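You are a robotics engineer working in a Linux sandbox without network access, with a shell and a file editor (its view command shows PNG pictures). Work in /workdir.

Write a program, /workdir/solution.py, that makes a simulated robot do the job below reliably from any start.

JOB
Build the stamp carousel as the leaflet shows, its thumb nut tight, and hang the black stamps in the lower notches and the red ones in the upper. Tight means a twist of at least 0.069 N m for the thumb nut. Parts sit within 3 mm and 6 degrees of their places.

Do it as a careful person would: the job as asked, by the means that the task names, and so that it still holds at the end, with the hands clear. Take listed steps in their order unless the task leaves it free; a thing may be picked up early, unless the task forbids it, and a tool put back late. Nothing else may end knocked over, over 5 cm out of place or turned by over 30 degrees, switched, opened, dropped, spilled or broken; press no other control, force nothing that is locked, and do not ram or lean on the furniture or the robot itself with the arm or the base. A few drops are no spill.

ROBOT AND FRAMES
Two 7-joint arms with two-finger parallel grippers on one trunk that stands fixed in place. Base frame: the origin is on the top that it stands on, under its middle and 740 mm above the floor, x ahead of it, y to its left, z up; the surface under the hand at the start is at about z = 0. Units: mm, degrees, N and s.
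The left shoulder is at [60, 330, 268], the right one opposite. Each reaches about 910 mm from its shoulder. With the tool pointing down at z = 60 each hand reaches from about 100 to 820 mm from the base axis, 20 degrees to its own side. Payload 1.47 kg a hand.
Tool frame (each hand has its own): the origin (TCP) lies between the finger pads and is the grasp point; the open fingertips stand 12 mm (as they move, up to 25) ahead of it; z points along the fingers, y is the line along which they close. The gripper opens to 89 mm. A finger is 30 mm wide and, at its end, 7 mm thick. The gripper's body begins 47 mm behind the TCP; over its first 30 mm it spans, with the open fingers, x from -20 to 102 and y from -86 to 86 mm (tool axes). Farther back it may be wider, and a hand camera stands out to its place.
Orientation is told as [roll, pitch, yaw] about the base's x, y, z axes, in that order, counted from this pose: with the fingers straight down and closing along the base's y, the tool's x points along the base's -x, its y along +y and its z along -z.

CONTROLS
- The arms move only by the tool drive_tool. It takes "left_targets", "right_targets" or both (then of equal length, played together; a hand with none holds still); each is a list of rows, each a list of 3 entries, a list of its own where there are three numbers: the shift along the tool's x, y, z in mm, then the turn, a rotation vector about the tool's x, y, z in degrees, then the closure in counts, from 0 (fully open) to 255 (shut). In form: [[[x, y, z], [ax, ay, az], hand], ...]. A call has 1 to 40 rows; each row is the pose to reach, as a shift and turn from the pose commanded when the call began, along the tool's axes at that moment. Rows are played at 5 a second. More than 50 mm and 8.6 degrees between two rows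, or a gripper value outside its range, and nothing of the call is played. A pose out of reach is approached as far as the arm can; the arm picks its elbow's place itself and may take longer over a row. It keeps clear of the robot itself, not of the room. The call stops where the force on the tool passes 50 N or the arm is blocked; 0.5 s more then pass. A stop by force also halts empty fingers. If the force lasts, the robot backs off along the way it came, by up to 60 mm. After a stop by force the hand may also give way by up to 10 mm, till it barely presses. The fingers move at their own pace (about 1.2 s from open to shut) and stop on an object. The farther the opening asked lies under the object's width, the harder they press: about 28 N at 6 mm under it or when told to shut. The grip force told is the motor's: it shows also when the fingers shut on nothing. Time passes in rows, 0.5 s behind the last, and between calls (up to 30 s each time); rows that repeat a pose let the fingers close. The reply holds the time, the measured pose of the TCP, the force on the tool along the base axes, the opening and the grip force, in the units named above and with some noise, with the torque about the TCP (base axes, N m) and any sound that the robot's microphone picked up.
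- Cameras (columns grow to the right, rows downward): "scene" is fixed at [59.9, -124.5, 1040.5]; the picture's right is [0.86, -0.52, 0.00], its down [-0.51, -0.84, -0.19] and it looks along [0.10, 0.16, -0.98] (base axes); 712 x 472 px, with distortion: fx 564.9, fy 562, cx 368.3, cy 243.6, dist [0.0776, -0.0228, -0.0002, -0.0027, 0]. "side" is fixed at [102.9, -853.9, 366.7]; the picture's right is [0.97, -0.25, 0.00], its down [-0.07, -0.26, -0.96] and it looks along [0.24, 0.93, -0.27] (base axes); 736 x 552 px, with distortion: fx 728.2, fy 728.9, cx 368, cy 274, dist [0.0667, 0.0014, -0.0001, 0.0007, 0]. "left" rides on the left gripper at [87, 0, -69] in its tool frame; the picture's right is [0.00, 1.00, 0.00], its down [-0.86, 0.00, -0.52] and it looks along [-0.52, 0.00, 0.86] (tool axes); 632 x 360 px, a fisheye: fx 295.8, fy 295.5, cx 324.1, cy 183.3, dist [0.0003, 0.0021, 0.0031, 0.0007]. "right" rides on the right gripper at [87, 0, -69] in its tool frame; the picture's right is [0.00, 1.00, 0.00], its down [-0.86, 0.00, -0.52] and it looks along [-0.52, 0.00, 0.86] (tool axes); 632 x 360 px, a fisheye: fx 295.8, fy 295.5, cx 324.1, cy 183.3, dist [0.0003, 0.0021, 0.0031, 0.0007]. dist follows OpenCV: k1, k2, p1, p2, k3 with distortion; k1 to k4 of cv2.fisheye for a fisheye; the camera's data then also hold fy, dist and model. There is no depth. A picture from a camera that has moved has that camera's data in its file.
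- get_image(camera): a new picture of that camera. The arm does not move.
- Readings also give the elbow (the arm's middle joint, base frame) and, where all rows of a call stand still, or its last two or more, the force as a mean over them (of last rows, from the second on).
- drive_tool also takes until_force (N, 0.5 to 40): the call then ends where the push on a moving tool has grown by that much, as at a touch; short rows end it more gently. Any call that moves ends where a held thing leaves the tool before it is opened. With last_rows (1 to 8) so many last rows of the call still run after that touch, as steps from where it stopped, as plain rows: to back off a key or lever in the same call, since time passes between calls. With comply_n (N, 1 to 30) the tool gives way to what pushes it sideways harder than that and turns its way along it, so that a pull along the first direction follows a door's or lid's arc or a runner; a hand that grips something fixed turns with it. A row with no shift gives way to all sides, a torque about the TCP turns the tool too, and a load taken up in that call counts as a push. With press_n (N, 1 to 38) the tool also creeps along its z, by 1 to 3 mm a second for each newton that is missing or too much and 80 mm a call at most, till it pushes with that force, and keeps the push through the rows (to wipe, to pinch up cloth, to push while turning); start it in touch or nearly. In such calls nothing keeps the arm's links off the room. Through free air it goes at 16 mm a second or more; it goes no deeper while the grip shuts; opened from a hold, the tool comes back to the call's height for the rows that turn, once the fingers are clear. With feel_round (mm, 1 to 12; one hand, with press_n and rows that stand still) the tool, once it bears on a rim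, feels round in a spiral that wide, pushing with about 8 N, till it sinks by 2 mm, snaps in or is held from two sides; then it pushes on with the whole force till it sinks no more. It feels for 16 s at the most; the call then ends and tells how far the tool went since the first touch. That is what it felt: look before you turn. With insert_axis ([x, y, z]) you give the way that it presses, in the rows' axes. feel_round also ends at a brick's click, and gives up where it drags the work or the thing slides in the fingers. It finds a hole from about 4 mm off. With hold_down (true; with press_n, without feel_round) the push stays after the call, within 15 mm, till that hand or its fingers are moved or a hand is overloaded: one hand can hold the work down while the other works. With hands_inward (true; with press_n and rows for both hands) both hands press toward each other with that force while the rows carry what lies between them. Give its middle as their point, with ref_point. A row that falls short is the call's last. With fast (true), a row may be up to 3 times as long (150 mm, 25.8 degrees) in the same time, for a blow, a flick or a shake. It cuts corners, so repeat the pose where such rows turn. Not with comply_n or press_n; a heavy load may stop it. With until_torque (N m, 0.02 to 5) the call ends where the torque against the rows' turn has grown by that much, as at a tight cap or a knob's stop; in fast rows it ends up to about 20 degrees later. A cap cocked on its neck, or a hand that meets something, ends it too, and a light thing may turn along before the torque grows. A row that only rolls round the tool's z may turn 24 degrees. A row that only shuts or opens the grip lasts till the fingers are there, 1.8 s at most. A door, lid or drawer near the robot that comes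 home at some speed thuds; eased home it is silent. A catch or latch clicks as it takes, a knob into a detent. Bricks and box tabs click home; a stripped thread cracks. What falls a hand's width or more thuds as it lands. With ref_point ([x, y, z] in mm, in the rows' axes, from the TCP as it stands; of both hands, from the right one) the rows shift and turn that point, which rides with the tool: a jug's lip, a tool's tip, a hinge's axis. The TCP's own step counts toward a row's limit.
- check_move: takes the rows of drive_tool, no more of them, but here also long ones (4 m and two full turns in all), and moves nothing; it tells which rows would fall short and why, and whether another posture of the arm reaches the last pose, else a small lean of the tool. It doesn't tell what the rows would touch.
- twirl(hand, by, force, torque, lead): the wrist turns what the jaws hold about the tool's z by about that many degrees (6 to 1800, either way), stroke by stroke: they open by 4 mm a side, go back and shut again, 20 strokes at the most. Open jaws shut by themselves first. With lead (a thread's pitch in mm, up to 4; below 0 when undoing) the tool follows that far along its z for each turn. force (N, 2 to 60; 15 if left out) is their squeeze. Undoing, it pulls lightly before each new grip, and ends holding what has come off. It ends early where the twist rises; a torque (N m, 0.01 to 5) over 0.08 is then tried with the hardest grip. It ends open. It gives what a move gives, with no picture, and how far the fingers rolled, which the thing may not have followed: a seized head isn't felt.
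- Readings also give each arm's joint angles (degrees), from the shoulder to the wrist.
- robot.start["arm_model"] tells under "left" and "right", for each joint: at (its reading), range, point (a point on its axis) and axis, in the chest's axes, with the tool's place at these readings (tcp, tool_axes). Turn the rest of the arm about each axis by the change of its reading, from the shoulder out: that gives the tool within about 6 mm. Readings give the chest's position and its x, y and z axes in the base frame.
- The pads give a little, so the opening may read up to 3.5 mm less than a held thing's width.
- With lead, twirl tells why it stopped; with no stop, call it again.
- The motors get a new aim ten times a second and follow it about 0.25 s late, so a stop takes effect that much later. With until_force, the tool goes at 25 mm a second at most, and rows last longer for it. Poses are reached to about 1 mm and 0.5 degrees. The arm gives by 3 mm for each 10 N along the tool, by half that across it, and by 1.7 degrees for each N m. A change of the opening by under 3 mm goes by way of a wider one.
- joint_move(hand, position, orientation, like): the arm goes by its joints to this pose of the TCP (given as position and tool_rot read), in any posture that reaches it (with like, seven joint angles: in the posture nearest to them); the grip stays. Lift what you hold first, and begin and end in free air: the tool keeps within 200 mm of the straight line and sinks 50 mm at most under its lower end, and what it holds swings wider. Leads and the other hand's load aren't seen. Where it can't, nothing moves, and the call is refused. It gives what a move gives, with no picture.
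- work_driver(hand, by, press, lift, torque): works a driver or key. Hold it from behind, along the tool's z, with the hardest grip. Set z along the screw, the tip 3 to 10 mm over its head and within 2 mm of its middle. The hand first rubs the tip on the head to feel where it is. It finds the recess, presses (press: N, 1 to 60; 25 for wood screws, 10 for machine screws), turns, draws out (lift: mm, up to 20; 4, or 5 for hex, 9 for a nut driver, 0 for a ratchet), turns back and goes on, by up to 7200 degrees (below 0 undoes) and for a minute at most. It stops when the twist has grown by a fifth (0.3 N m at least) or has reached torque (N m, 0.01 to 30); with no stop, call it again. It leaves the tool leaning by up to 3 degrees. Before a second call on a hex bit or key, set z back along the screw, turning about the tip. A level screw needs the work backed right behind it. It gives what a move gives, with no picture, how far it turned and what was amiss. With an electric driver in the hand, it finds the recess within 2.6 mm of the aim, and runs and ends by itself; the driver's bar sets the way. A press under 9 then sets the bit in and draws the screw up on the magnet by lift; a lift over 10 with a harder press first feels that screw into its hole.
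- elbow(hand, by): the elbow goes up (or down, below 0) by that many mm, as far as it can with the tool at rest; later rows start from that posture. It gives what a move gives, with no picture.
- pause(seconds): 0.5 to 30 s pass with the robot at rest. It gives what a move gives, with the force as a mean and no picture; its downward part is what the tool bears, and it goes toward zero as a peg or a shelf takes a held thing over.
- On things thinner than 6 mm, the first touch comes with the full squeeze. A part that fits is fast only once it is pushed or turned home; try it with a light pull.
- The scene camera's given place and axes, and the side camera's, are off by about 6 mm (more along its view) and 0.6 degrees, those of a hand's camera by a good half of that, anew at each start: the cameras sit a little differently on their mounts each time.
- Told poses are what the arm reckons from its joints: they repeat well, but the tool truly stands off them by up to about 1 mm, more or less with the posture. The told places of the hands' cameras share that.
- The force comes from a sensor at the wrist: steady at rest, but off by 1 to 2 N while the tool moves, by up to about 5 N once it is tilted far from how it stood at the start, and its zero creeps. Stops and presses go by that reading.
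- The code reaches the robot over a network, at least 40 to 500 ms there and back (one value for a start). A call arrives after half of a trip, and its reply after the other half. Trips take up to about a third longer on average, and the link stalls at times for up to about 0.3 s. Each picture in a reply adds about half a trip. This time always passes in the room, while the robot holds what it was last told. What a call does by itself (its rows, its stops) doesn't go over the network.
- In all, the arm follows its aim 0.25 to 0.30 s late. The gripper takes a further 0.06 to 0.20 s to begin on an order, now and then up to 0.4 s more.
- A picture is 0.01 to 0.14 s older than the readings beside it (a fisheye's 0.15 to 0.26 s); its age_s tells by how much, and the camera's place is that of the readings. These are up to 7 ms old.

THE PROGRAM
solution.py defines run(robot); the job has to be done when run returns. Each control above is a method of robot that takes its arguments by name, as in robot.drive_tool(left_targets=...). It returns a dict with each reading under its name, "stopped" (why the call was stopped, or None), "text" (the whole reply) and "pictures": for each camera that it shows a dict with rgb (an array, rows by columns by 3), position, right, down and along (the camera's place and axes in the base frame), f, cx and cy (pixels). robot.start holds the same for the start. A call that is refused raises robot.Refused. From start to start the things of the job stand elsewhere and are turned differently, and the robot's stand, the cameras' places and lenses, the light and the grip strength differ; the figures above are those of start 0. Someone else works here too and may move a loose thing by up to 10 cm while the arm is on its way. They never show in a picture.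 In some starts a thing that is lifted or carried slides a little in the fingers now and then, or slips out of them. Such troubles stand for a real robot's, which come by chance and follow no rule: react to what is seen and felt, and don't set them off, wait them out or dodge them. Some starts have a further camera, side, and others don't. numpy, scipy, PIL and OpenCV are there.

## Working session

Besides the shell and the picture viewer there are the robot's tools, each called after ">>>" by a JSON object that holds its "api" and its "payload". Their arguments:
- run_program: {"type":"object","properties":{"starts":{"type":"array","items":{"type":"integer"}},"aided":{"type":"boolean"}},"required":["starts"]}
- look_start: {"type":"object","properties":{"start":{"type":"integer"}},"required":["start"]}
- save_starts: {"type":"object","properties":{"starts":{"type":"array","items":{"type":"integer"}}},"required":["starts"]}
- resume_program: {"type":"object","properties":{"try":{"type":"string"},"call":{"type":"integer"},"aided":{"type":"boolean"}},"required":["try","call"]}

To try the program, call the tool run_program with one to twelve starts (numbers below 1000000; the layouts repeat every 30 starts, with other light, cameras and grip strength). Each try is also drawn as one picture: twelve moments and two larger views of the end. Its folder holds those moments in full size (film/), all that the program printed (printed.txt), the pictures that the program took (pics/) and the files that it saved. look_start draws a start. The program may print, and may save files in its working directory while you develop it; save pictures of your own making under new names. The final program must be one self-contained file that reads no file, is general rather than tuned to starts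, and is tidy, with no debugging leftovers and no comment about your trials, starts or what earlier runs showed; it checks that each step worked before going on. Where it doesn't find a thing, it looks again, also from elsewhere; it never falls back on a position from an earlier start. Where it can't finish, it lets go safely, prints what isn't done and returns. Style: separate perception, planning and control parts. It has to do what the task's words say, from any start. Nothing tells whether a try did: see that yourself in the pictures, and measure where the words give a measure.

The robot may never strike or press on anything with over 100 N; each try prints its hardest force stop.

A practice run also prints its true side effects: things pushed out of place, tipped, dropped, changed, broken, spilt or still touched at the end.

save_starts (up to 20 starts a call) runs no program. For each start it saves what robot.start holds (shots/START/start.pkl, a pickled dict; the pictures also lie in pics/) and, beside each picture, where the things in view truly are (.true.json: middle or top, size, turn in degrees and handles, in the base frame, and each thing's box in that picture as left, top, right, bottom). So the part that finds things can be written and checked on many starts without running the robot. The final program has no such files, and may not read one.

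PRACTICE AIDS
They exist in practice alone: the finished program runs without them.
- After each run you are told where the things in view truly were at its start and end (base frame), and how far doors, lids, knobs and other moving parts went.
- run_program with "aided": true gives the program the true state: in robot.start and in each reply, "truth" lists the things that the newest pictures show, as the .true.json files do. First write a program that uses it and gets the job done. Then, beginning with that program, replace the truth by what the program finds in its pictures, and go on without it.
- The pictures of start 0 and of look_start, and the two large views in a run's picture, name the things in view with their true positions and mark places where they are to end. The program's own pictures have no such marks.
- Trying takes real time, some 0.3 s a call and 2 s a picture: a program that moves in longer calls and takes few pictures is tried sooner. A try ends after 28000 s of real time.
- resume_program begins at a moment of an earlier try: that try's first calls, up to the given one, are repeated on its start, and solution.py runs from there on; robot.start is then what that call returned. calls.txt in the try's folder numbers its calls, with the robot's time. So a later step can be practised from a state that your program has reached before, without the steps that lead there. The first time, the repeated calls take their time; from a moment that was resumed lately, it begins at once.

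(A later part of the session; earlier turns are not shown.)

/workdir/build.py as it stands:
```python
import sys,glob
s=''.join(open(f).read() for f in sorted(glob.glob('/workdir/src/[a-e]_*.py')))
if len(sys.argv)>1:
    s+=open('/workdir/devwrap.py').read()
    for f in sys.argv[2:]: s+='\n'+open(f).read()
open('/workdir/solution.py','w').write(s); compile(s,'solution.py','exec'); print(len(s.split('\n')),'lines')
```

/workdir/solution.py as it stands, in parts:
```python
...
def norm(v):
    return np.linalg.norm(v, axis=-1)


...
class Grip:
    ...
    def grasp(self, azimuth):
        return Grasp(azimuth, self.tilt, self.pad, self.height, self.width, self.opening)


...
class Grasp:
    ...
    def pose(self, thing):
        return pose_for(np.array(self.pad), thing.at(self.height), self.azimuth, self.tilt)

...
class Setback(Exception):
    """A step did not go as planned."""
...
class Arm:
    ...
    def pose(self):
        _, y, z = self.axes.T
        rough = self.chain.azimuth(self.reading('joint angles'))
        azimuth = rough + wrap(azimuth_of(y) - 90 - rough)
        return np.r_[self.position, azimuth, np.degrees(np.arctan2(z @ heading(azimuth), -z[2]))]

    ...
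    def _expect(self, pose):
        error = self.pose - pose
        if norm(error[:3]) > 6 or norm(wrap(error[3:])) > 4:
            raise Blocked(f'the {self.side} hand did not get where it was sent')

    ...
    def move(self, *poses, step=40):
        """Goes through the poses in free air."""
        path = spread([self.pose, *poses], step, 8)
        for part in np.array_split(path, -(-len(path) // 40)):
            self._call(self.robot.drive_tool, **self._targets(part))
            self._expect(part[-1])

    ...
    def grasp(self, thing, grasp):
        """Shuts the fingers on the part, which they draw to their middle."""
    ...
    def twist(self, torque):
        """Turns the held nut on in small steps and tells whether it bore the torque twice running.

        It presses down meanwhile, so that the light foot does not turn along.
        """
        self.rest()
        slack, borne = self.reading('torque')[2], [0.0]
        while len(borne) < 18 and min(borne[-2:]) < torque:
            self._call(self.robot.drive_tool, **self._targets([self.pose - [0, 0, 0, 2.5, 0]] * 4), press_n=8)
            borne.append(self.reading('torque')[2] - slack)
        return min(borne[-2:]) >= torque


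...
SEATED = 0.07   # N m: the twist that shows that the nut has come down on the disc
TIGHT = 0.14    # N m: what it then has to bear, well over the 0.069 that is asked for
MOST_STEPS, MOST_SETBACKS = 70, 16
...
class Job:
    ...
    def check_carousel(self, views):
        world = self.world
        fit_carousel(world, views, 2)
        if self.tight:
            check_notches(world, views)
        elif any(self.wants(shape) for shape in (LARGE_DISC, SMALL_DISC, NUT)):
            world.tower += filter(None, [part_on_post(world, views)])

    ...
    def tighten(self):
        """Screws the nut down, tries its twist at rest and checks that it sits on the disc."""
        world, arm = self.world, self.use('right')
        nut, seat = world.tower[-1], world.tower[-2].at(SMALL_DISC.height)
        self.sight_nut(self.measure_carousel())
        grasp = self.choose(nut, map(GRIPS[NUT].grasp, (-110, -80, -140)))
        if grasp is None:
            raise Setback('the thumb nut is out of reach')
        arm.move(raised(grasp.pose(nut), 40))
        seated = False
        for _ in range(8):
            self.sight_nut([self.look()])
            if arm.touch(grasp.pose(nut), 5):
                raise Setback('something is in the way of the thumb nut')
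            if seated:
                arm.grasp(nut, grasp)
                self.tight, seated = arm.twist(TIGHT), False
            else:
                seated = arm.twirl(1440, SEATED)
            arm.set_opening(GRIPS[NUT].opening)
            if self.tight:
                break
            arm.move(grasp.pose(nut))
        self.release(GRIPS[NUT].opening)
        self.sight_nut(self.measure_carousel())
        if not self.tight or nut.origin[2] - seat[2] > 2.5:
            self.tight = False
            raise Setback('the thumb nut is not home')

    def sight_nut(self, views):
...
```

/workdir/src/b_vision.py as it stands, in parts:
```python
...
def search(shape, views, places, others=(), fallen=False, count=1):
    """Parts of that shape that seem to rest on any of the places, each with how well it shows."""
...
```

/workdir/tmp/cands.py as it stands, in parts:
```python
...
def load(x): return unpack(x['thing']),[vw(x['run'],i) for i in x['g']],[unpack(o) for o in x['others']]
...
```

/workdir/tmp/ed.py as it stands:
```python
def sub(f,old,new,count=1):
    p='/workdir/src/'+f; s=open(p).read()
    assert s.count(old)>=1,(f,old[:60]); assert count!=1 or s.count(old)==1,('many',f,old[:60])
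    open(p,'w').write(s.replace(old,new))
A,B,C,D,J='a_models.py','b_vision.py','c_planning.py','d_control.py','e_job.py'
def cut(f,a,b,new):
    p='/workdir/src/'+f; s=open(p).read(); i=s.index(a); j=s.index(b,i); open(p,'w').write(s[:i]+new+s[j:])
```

>>> {"api": "resume_program", "payload": {"try": "034_start178", "call": 322}}

```text
start 178: the program ran to its end; ended at 648 s after 0 calls; force stops 0; side effects: none; picture: runs/036_start178/film.png
truly, at the start (base frame, mm): carousel foot middle [300.0, -15.0, 107.0], turned -90.0 degrees; spacer sleeve middle [390.0, 90.0, 41.0], turned -90.0 degrees; large notched disc middle [335.0, 230.0, 17.0], turned -90.0 degrees; black rubber stamp middle [225.0, -140.0, 41.0], turned -90.0 degrees; black rubber stamp middle [225.0, -260.0, 41.0], turned -90.0 degrees; black rubber stamp middle [300.0, -200.0, 41.0], turned -90.0 degrees; black rubber stamp middle [300.0, -320.0, 41.0], turned -90.0 degrees; black rubber stamp middle [375.0, -140.0, 41.0], turned -90.0 degrees; black rubber stamp middle [375.0, -260.0, 41.0], turned -90.0 degrees; spacer sleeve middle [205.0, 290.0, 41.0], turned -90.0 degrees; small notched disc middle [230.0, 115.0, 17.0], turned -90.0 degrees; red rubber stamp middle [225.0, -200.0, 41.0], turned -90.0 degrees; red rubber stamp middle [225.0, -320.0, 41.0], turned -90.0 degrees; red rubber stamp middle [300.0, -140.0, 41.0], turned -90.0 degrees; red rubber stamp middle [300.0, -260.0, 41.0], turned -90.0 degrees; thumb nut middle [205.0, 220.0, 26.0], turned -90.0 degrees
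truly, at the end (base frame, mm): carousel foot middle [301.0, -15.0, 107.0], turned -90.0 degrees; spacer sleeve middle [301.0, -15.0, 58.0], turned -88.0 degrees; large notched disc middle [301.0, -15.0, 100.0], turned -90.0 degrees; black rubber stamp middle [225.0, -140.0, 41.0], turned -90.0 degrees; black rubber stamp middle [225.0, -260.0, 41.0], turned -90.0 degrees; black rubber stamp middle [300.0, -200.0, 41.0], turned -90.0 degrees; black rubber stamp middle [300.0, -320.0, 41.0], turned -90.0 degrees; black rubber stamp middle [375.0, -140.0, 41.0], turned -90.0 degrees; black rubber stamp middle [375.0, -260.0, 41.0], turned -90.0 degrees; spacer sleeve middle [301.0, -15.0, 141.0], turned -59.0 degrees; small notched disc middle [301.0, -15.0, 183.0], turned -90.0 degrees; red rubber stamp middle [225.0, -200.0, 41.0], turned -90.0 degrees; red rubber stamp middle [225.0, -320.0, 41.0], turned -90.0 degrees; red rubber stamp middle [300.0, -140.0, 41.0], turned -90.0 degrees; red rubber stamp middle [300.0, -260.0, 41.0], turned -90.0 degrees; thumb nut middle [301.0, -15.0, 209.0], turned 172.0 degrees
right_position: [299.9, -15.4, 287.2]
right_tool_rot: [0.0, -0.1, -130.1]
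right_contact_force: [0.0, 0.0, 0.0]
right_torque: [0.02, 0.0, 0.0]
right_finger_gap: 52.5
right_grip_force: 0.0
right_joint angles: [26.3, -17.5, 23.1, 123.5, 7.1, 72.9, -3.5]
right_elbow: [12.9, -330.1, 562.0]
right joints allow a turn about the tool's z of: [220.0, -180.0]
chest position: [-0.1, -0.1, 268.1]
chest axes: [[1.0, 0.0, 0.0], [0.0, 1.0, 0.0], [0.0, 0.0, 1.0]]
```

```bash
cd /workdir && python3 build.py && cmp solution.py tmp/solution_034.py && echo restored
```

```text
2054 lines
restored
```

```bash
cd /workdir && for r in 033_start153 033_start151 031_start110 031_start115 031_start119; do echo == $r; grep -A3 "press_n=8" runs/$r/log.txt | tail -6 | cut -c1-130; done
```

```text
== 033_start153
== 033_start151
== 031_start110
== 031_start115
== 031_start119
```

```bash
cd /workdir && for r in 033_start153 031_start110 031_start115 031_start119; do echo == $r; n=$(grep -n "twirl" runs/$r/log.txt | tail -1 | cut -d: -f1); sed -n "$((n+4)),$((n+24))p" runs/$r/log.txt | grep " r " | cut -c1-100 | awk 'NR<=3 || NR>=9'; done
```

```text
== 033_start153
543 955.6 r drive until_force=5 286.8,-15.6,237.8,-109.8,0.3 F -0.3,-1.0,0.8 Tz -0.01 g 51.8 q 31,-1
544 957.5 r drive 286.4,-15.3,237.9,-109.6,0.3 F -0.2,-0.9,0.5 Tz 0.01 g 31.7 q 31,-17,21,131,7,65,-
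546 960.0 r drive 286.4,-15.2,237.9,-112.0,0.3 F -2.3,-3.7,8.3 Tz 0.04 g 31.7 q 31,-17,21,131,7,65,-
552 968.7 r drive 286.5,-14.5,238.2,-127.3,0.0 F -4.3,-3.3,8.8 Tz 0.06 g 31.7 q 29,-17,23,132,7,65,-
553 970.2 r drive 286.3,-14.6,238.2,-129.6,-0.1 F -3.6,-2.0,8.0 Tz 0.1 g 31.3 q 29,-18,24,132,7,65,-
554 971.6 r drive 286.4,-14.5,238.2,-131.8,-0.2 F -4.0,-1.9,8.3 Tz 0.12 g 31.3 q 28,-18,24,132,8,64,
555 973.2 r drive 286.5,-14.3,238.0,-134.4,-0.3 F -2.4,-1.7,7.6 Tz 0.25 g 31.3 q 28,-18,24,132,8,64,
556 974.8 r drive 286.6,-14.1,238.0,-136.9,-0.3 F -1.0,-1.4,5.8 Tz 0.2 g 31.3 q 28,-18,24,132,8,64,4
557 976.8 r drive 286.6,-14.1,238.0,-136.9,-0.2 F 0.0,-0.6,0.8 Tz 0.0 g 51.8 q 28,-18,24,132,8,64,4 
558 978.1 r drive 287.2,-16.1,289.3,-137.5,-0.3 F 0.1,-0.6,0.6 Tz 0.0 g 51.8 q 27,-20,23,125,8,73,4 
560 979.4 r drive 287.1,-15.9,329.9,-137.5,-0.1 F 0.1,-1.0,0.6 Tz -0.01 g 51.8 q 27,-20,23,118,8,80,
561 981.3 r drive 287.1,-15.7,329.9,-137.5,-0.1 F -0.1,-1.2,0.9 Tz 0.0 g 88.9 q 27,-20,23,118,8,80,5
562 982.8 r joint 287.0,-14.7,329.4,-99.9,-5.1 F -0.3,-0.8,0.7 Tz -0.01 g 88.9 q 52,-21,1,123,3,74,-
564 984.9 r drive 285.9,-14.1,285.8,-100.1,-5.0 F 0.2,-0.3,0.8 Tz 0.0 g 88.9 q 51,-21,2,129,3,67,-28
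== 031_start110
309 585.8 r drive until_force=5 294.6,-21.6,238.2,-109.8,-0.1 F 0.2,0.1,-0.2 Tz 0.0 g 52.1 q 32,-17,
310 587.6 r drive 294.6,-21.7,238.4,-109.9,-0.1 F 2.5,-0.3,0.1 Tz 0.0 g 31.3 q 32,-17,19,132,6,64,-2
312 590.1 r drive 295.0,-21.6,238.3,-112.4,-0.2 F -1.8,-4.4,9.9 Tz 0.05 g 31.3 q 32,-17,19,132,6,64,
318 598.4 r drive 295.0,-20.2,237.9,-127.0,-0.2 F 1.2,-2.0,8.4 Tz 0.15 g 31.3 q 30,-17,21,132,7,64,-
319 599.8 r drive 295.1,-20.1,237.9,-129.9,-0.4 F 1.9,-1.3,8.0 Tz 0.14 g 31.3 q 30,-17,21,132,7,64,-
320 601.8 r drive 295.1,-20.1,237.9,-130.0,-0.4 F -0.2,-0.2,-0.1 Tz 0.0 g 52.1 q 30,-17,21,132,7,64,
321 603.0 r drive 294.2,-21.3,288.3,-130.0,0.0 F -0.2,-0.5,-0.5 Tz 0.0 g 52.1 q 29,-19,20,125,7,73,-
323 604.2 r drive 294.3,-21.9,329.6,-130.0,0.1 F -0.1,-0.1,0.0 Tz -0.01 g 52.1 q 29,-19,20,118,7,80,
324 606.0 r drive 294.6,-21.4,329.8,-130.0,0.0 F 0.2,-0.1,-0.3 Tz -0.01 g 88.8 q 29,-19,20,118,7,80,
325 607.3 r joint 295.3,-20.9,330.1,-99.8,-5.1 F 0.0,0.2,-0.4 Tz -0.01 g 88.8 q 51,-21,0,122,3,75,-3
327 609.2 r drive 294.2,-21.6,285.2,-100.4,-4.9 F 0.3,-0.3,-0.5 Tz -0.01 g 88.8 q 50,-21,1,130,3,67,
331 615.7 r drive 294.9,-20.6,285.2,-249.7,-5.0 F 0.2,-0.3,-0.5 Tz -0.01 g 88.8 q 26,-17,26,123,3,75
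== 031_start115
357 784.4 r drive until_force=5 309.0,-18.5,238.2,-109.9,0.3 F 0.5,-0.8,-0.2 Tz -0.01 g 51.8 q 21,-1
358 787.0 r drive 309.6,-18.5,238.6,-110.0,0.3 F 2.4,-2.1,0.2 Tz -0.01 g 31.4 q 21,-15,28,129,8,65,-
360 790.2 r drive 309.6,-18.4,238.3,-112.2,0.2 F 0.1,-3.1,6.7 Tz 0.05 g 31.4 q 21,-16,28,130,8,65,-2
366 800.6 r drive 309.7,-18.0,238.2,-126.7,0.1 F 0.4,-2.9,6.8 Tz 0.21 g 31.4 q 19,-16,30,129,9,65,-9
367 802.3 r drive 309.5,-18.1,238.1,-129.5,-0.0 F 0.5,-2.7,7.0 Tz 0.12 g 31.4 q 19,-16,30,130,9,65,-
368 804.1 r drive 309.6,-18.0,238.1,-131.6,0.2 F 1.1,-2.6,6.7 Tz 0.15 g 31.4 q 19,-16,30,129,9,65,-4
369 805.8 r drive 309.8,-17.7,238.0,-134.3,0.2 F 0.9,-3.1,8.8 Tz 0.17 g 31.4 q 18,-16,30,129,9,65,-2
370 808.4 r drive 309.7,-17.7,238.0,-134.3,0.2 F 0.6,-0.8,0.0 Tz -0.01 g 52.5 q 18,-16,30,129,9,65,-
371 809.9 r drive 309.5,-19.1,288.5,-134.9,0.2 F 0.2,-0.8,-0.5 Tz -0.01 g 52.5 q 18,-18,29,122,9,73,
373 811.8 r drive 309.5,-19.2,330.8,-134.9,0.2 F 0.3,-0.6,-0.3 Tz -0.02 g 52.5 q 18,-18,28,116,8,80,
374 814.0 r drive 309.4,-18.9,330.5,-134.8,0.3 F 0.2,-0.6,-0.6 Tz -0.01 g 89.0 q 18,-18,28,116,9,80,
375 815.7 r joint 309.5,-18.6,330.0,-99.9,-4.9 F 0.5,-0.7,-0.6 Tz 0.01 g 89.0 q 51,-19,-1,120,2,74,-
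377 818.3 r drive 309.5,-19.2,285.3,-100.1,-5.0 F 0.3,-1.0,-0.3 Tz 0.0 g 89.0 q 50,-19,-0,128,3,67,-
== 031_start119
349 655.7 r drive until_force=5 281.9,-20.7,239.1,-109.9,-0.1 F -0.3,-0.1,-0.3 Tz -0.01 g 52.1 q 34,
350 657.5 r drive 282.1,-20.8,239.1,-110.4,-0.1 F 0.0,-0.3,-0.4 Tz 0.0 g 31.3 q 34,-19,18,133,6,65,-
352 660.1 r drive 282.2,-20.6,239.2,-112.3,-0.2 F -3.2,-3.6,9.1 Tz 0.04 g 31.3 q 34,-19,18,133,6,65,
358 668.9 r drive 282.5,-20.3,238.8,-127.5,-0.1 F -2.5,-0.9,8.0 Tz -0.03 g 31.3 q 32,-19,20,133,7,65
359 670.4 r drive 282.6,-20.4,238.8,-129.7,-0.2 F -2.3,0.0,6.3 Tz 0.1 g 31.3 q 32,-19,21,133,7,65,-2
360 671.9 r drive 282.7,-20.4,238.7,-132.3,-0.2 F -2.3,-1.4,8.2 Tz 0.13 g 31.3 q 31,-19,21,133,7,65,
361 673.3 r drive 283.0,-20.0,238.6,-135.0,-0.1 F -1.6,-1.1,8.6 Tz 0.14 g 31.3 q 31,-19,21,133,7,65,
362 674.8 r drive 283.2,-20.0,238.3,-137.3,-0.2 F -0.3,-1.4,8.1 Tz 0.12 g 31.3 q 30,-19,22,133,8,65,
363 676.2 r drive 283.5,-19.7,238.1,-140.0,-0.3 F 0.1,-0.5,7.7 Tz 0.1 g 31.3 q 30,-19,22,133,8,65,8 
364 677.7 r drive 283.3,-20.1,237.9,-142.4,-0.4 F -0.5,-1.7,7.9 Tz 0.1 g 31.3 q 30,-19,22,133,8,64,1
365 679.1 r drive 283.5,-19.8,237.8,-144.9,-0.5 F 0.5,0.1,8.8 Tz 0.15 g 31.3 q 29,-19,23,133,8,64,12
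366 680.6 r drive 283.4,-20.1,237.8,-147.2,-0.2 F 0.3,-1.9,8.1 Tz 0.13 g 31.3 q 29,-19,23,133,8,65,1
367 682.0 r drive 283.6,-20.2,237.6,-149.8,-0.3 F 1.1,0.2,7.3 Tz 0.17 g 31.3 q 28,-19,23,133,8,64,17
368 683.5 r drive 283.8,-20.1,237.5,-152.1,-0.4 F 0.6,1.0,6.8 Tz 0.14 g 31.3 q 28,-19,24,133,8,64,19
```

```bash
cd /workdir && export OMP_NUM_THREADS=1 && cat > tmp/t74.py <<'EOF'
import sys,glob,re,pickle
for r in sorted(glob.glob('runs/031_*')+glob.glob('runs/033_*')):
    L=open(r+'/log.txt').read().split('\n')
    idx=[i for i,l in enumerate(L) if 'twirl' in l]
    if not idx: continue
    tz=[]
    for l in L[idx[0]:idx[-1]+40]:
        m=re.search(r' r (drive|pause|twirl).*F \S+,\S+,(\S+) Tz (\S+) g (\S+)',l)
        if m and m.group(1)=='twirl': tz.append('T')
        elif m and float(m.group(4))<33 and float(m.group(2))>4: tz.append(str(round(100*float(m.group(3)))))
    T=pickle.load(open(r+'/truth.pkl','rb')); f=[x['yaw'] for e in T for x in e['truth'] or [] if 'foot' in x['name']]; n=[x['yaw'] for e in T for x in e['truth'] or [] if 'nut' in x['name']]
    print(r[-3:],f[0],f[-1],round((n[-1]-f[-1]+180)%360-180),' '.join(tz))
EOF
python3 tmp/t74.py
```

```text
Traceback (most recent call last):
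  File "/workdir/tmp/t74.py", line 11, in <module>
    T=pickle.load(open(r+'/truth.pkl','rb')); f=[x['yaw'] for e in T for x in e['truth'] or [] if 'foot' in x['name']]; n=[x['yaw'] for e in T for x in e['truth'] or [] if 'nut' in x['name']]
                                                                              ~^^^^^^^^^
TypeError: 'int' object is not subscriptable
```

```bash
cd /workdir && export OMP_NUM_THREADS=1 && sed -i "s/T=pickle.load(open(r+'\/truth.pkl','rb'));/T=list(pickle.load(open(r+'\/truth.pkl','rb')).values());/" tmp/t74.py && python3 tmp/t74.py
```

```text
110 -88.0 -88.0 -96 T T T 5 6 7 8 9 11 15 14
112 -91.0 -91.0 -102 T T T 0 2 3 2 6 7 10 11 12 15 17
113 -88.0 -89.0 -99 T T T 6 6 5 7 10 11 12 15 16 20
114 -90.0 -95.0 -102 T T T 4 3 2 1 9 7 11 14 16 14 19 15 16 18
115 -92.0 -93.0 -100 T T T 5 5 6 8 8 9 21 12 15 17
116 -89.0 -90.0 -100 T T T 7 2 5 5 6 11 11 11 14 15
117 -88.0 -89.0 -99 T T T 8 8 9 10 10 15 14 18 23
118 -90.0 -91.0 -99 T T T 3 6 3 4 6 8 9 10 12 12 12 9 11 17 14
119 -91.0 -93.0 -100 T T T 4 0 4 5 8 8 -3 10 13 14 12 10 10 15 13 17 14
120 -87.0 -88.0 -99 T T T 2 0 5 8 14 8 13 13 17 18
121 -91.0 -92.0 -99 T T T 1 0 3 7 7 8 12 13 14
122 -89.0 -90.0 -92 T T T 6 4 6 6 6 8 8 19 14
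151 -91.0 -91.0 -99 T T T 5 5 7 8 9 8 12 13 11 16 12 10 12 18 17
152 -89.0 -90.0 -102 T T T 4 5 6 6 7 9 9 10 23 13 16 19
153 -88.0 -89.0 -96 T T T 4 3 5 4 9 6 6 10 12 25 20
154 -87.0 -88.0 -99 T T T 1 7 5 5 9 9 11 12 14 16
155 -90.0 -92.0 -39 T T T 7 4 4 10 7 8 13 11 14 15 14 20 22
156 -90.0 -92.0 -100 T T T 5 6 7 8 9 9 12 14 20
157 -90.0 -91.0 -102 T T T 5 5 6 7 8 11 9 11 12 12 10 11 14 17 14 16 13 T 11 15 18 17
159 -88.0 -88.0 -94 T T T 5 5 7 7 8 11 14 14 17 18
160 -89.0 -89.0 -97 T T T 8 7 9 9 11 12 12 17 17 20 19
```

```bash
cd /workdir && cat > tmp/e29.py <<'EOF'
from ed import *
sub(D,"if norm(error[:3]) > 6 or","if norm(error[:3]) > 8 or")
sub(D,"tells whether it bore the torque twice running.","tells whether it bore the torque three times running.")
sub(D,"while len(borne) < 18 and min(borne[-2:]) < torque:","while len(borne) < 18 and min(borne[-3:]) < torque:")
sub(D,"return min(borne[-2:]) >= torque","return min(borne[-3:]) >= torque")
sub(J,"TIGHT = 0.14 ","TIGHT = 0.12 ")
sub(J,"""        seated = False
        for _ in range(8):""","""        seated = tight = False
        for _ in range(8):""")
sub(J,"self.tight, seated = arm.twist(TIGHT), False","tight, seated = arm.twist(TIGHT), False")
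sub(J,"""            if self.tight:
                break
            arm.move(grasp.pose(nut))""","""            if tight:
                break
            arm.move(grasp.pose(nut))""")
sub(J,"""        if not self.tight or nut.origin[2] - seat[2] > 2.5:
            self.tight = False
            raise Setback('the thumb nut is not home')
""","""        if not tight or nut.origin[2] - seat[2] > 2.5:
            raise Setback('the thumb nut is not home')
        self.tight = True
""")
EOF
cd tmp && python3 e29.py && cd .. && python3 build.py && diff tmp/solution_034.py solution.py; cp solution.py tmp/solution_037.py; grep -n "self.tight" solution.py
```

```text
2054 lines
1422c1422
<         if norm(error[:3]) > 6 or norm(wrap(error[3:])) > 4:
---
>         if norm(error[:3]) > 8 or norm(wrap(error[3:])) > 4:
1502c1502
<         """Turns the held nut on in small steps and tells whether it bore the torque twice running.
---
>         """Turns the held nut on in small steps and tells whether it bore the torque three times running.
1508c1508
<         while len(borne) < 18 and min(borne[-2:]) < torque:
---
>         while len(borne) < 18 and min(borne[-3:]) < torque:
1511c1511
<         return min(borne[-2:]) >= torque
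---
>         return min(borne[-3:]) >= torque
1519c1519
< TIGHT = 0.14    # N m: what it then has to bear, well over the 0.069 that is asked for
---
> TIGHT = 0.12    # N m: what it then has to bear, well over the 0.069 that is asked for
1933c1933
<         seated = False
---
>         seated = tight = False
1940c1940
<                 self.tight, seated = arm.twist(TIGHT), False
---
>                 tight, seated = arm.twist(TIGHT), False
1944c1944
<             if self.tight:
---
>             if tight:
1949,1950c1949
<         if not self.tight or nut.origin[2] - seat[2] > 2.5:
<             self.tight = False
---
>         if not tight or nut.origin[2] - seat[2] > 2.5:
1951a1951
>         self.tight = True
1534:        self.tight = self.measured = self.inspected = False
1559:        if not self.tight:
1560:            return self.tighten
1584:        things += [] if self.tight else ['the thumb nut is not tight']
1732:        if self.tight:
1951:        self.tight = True
```

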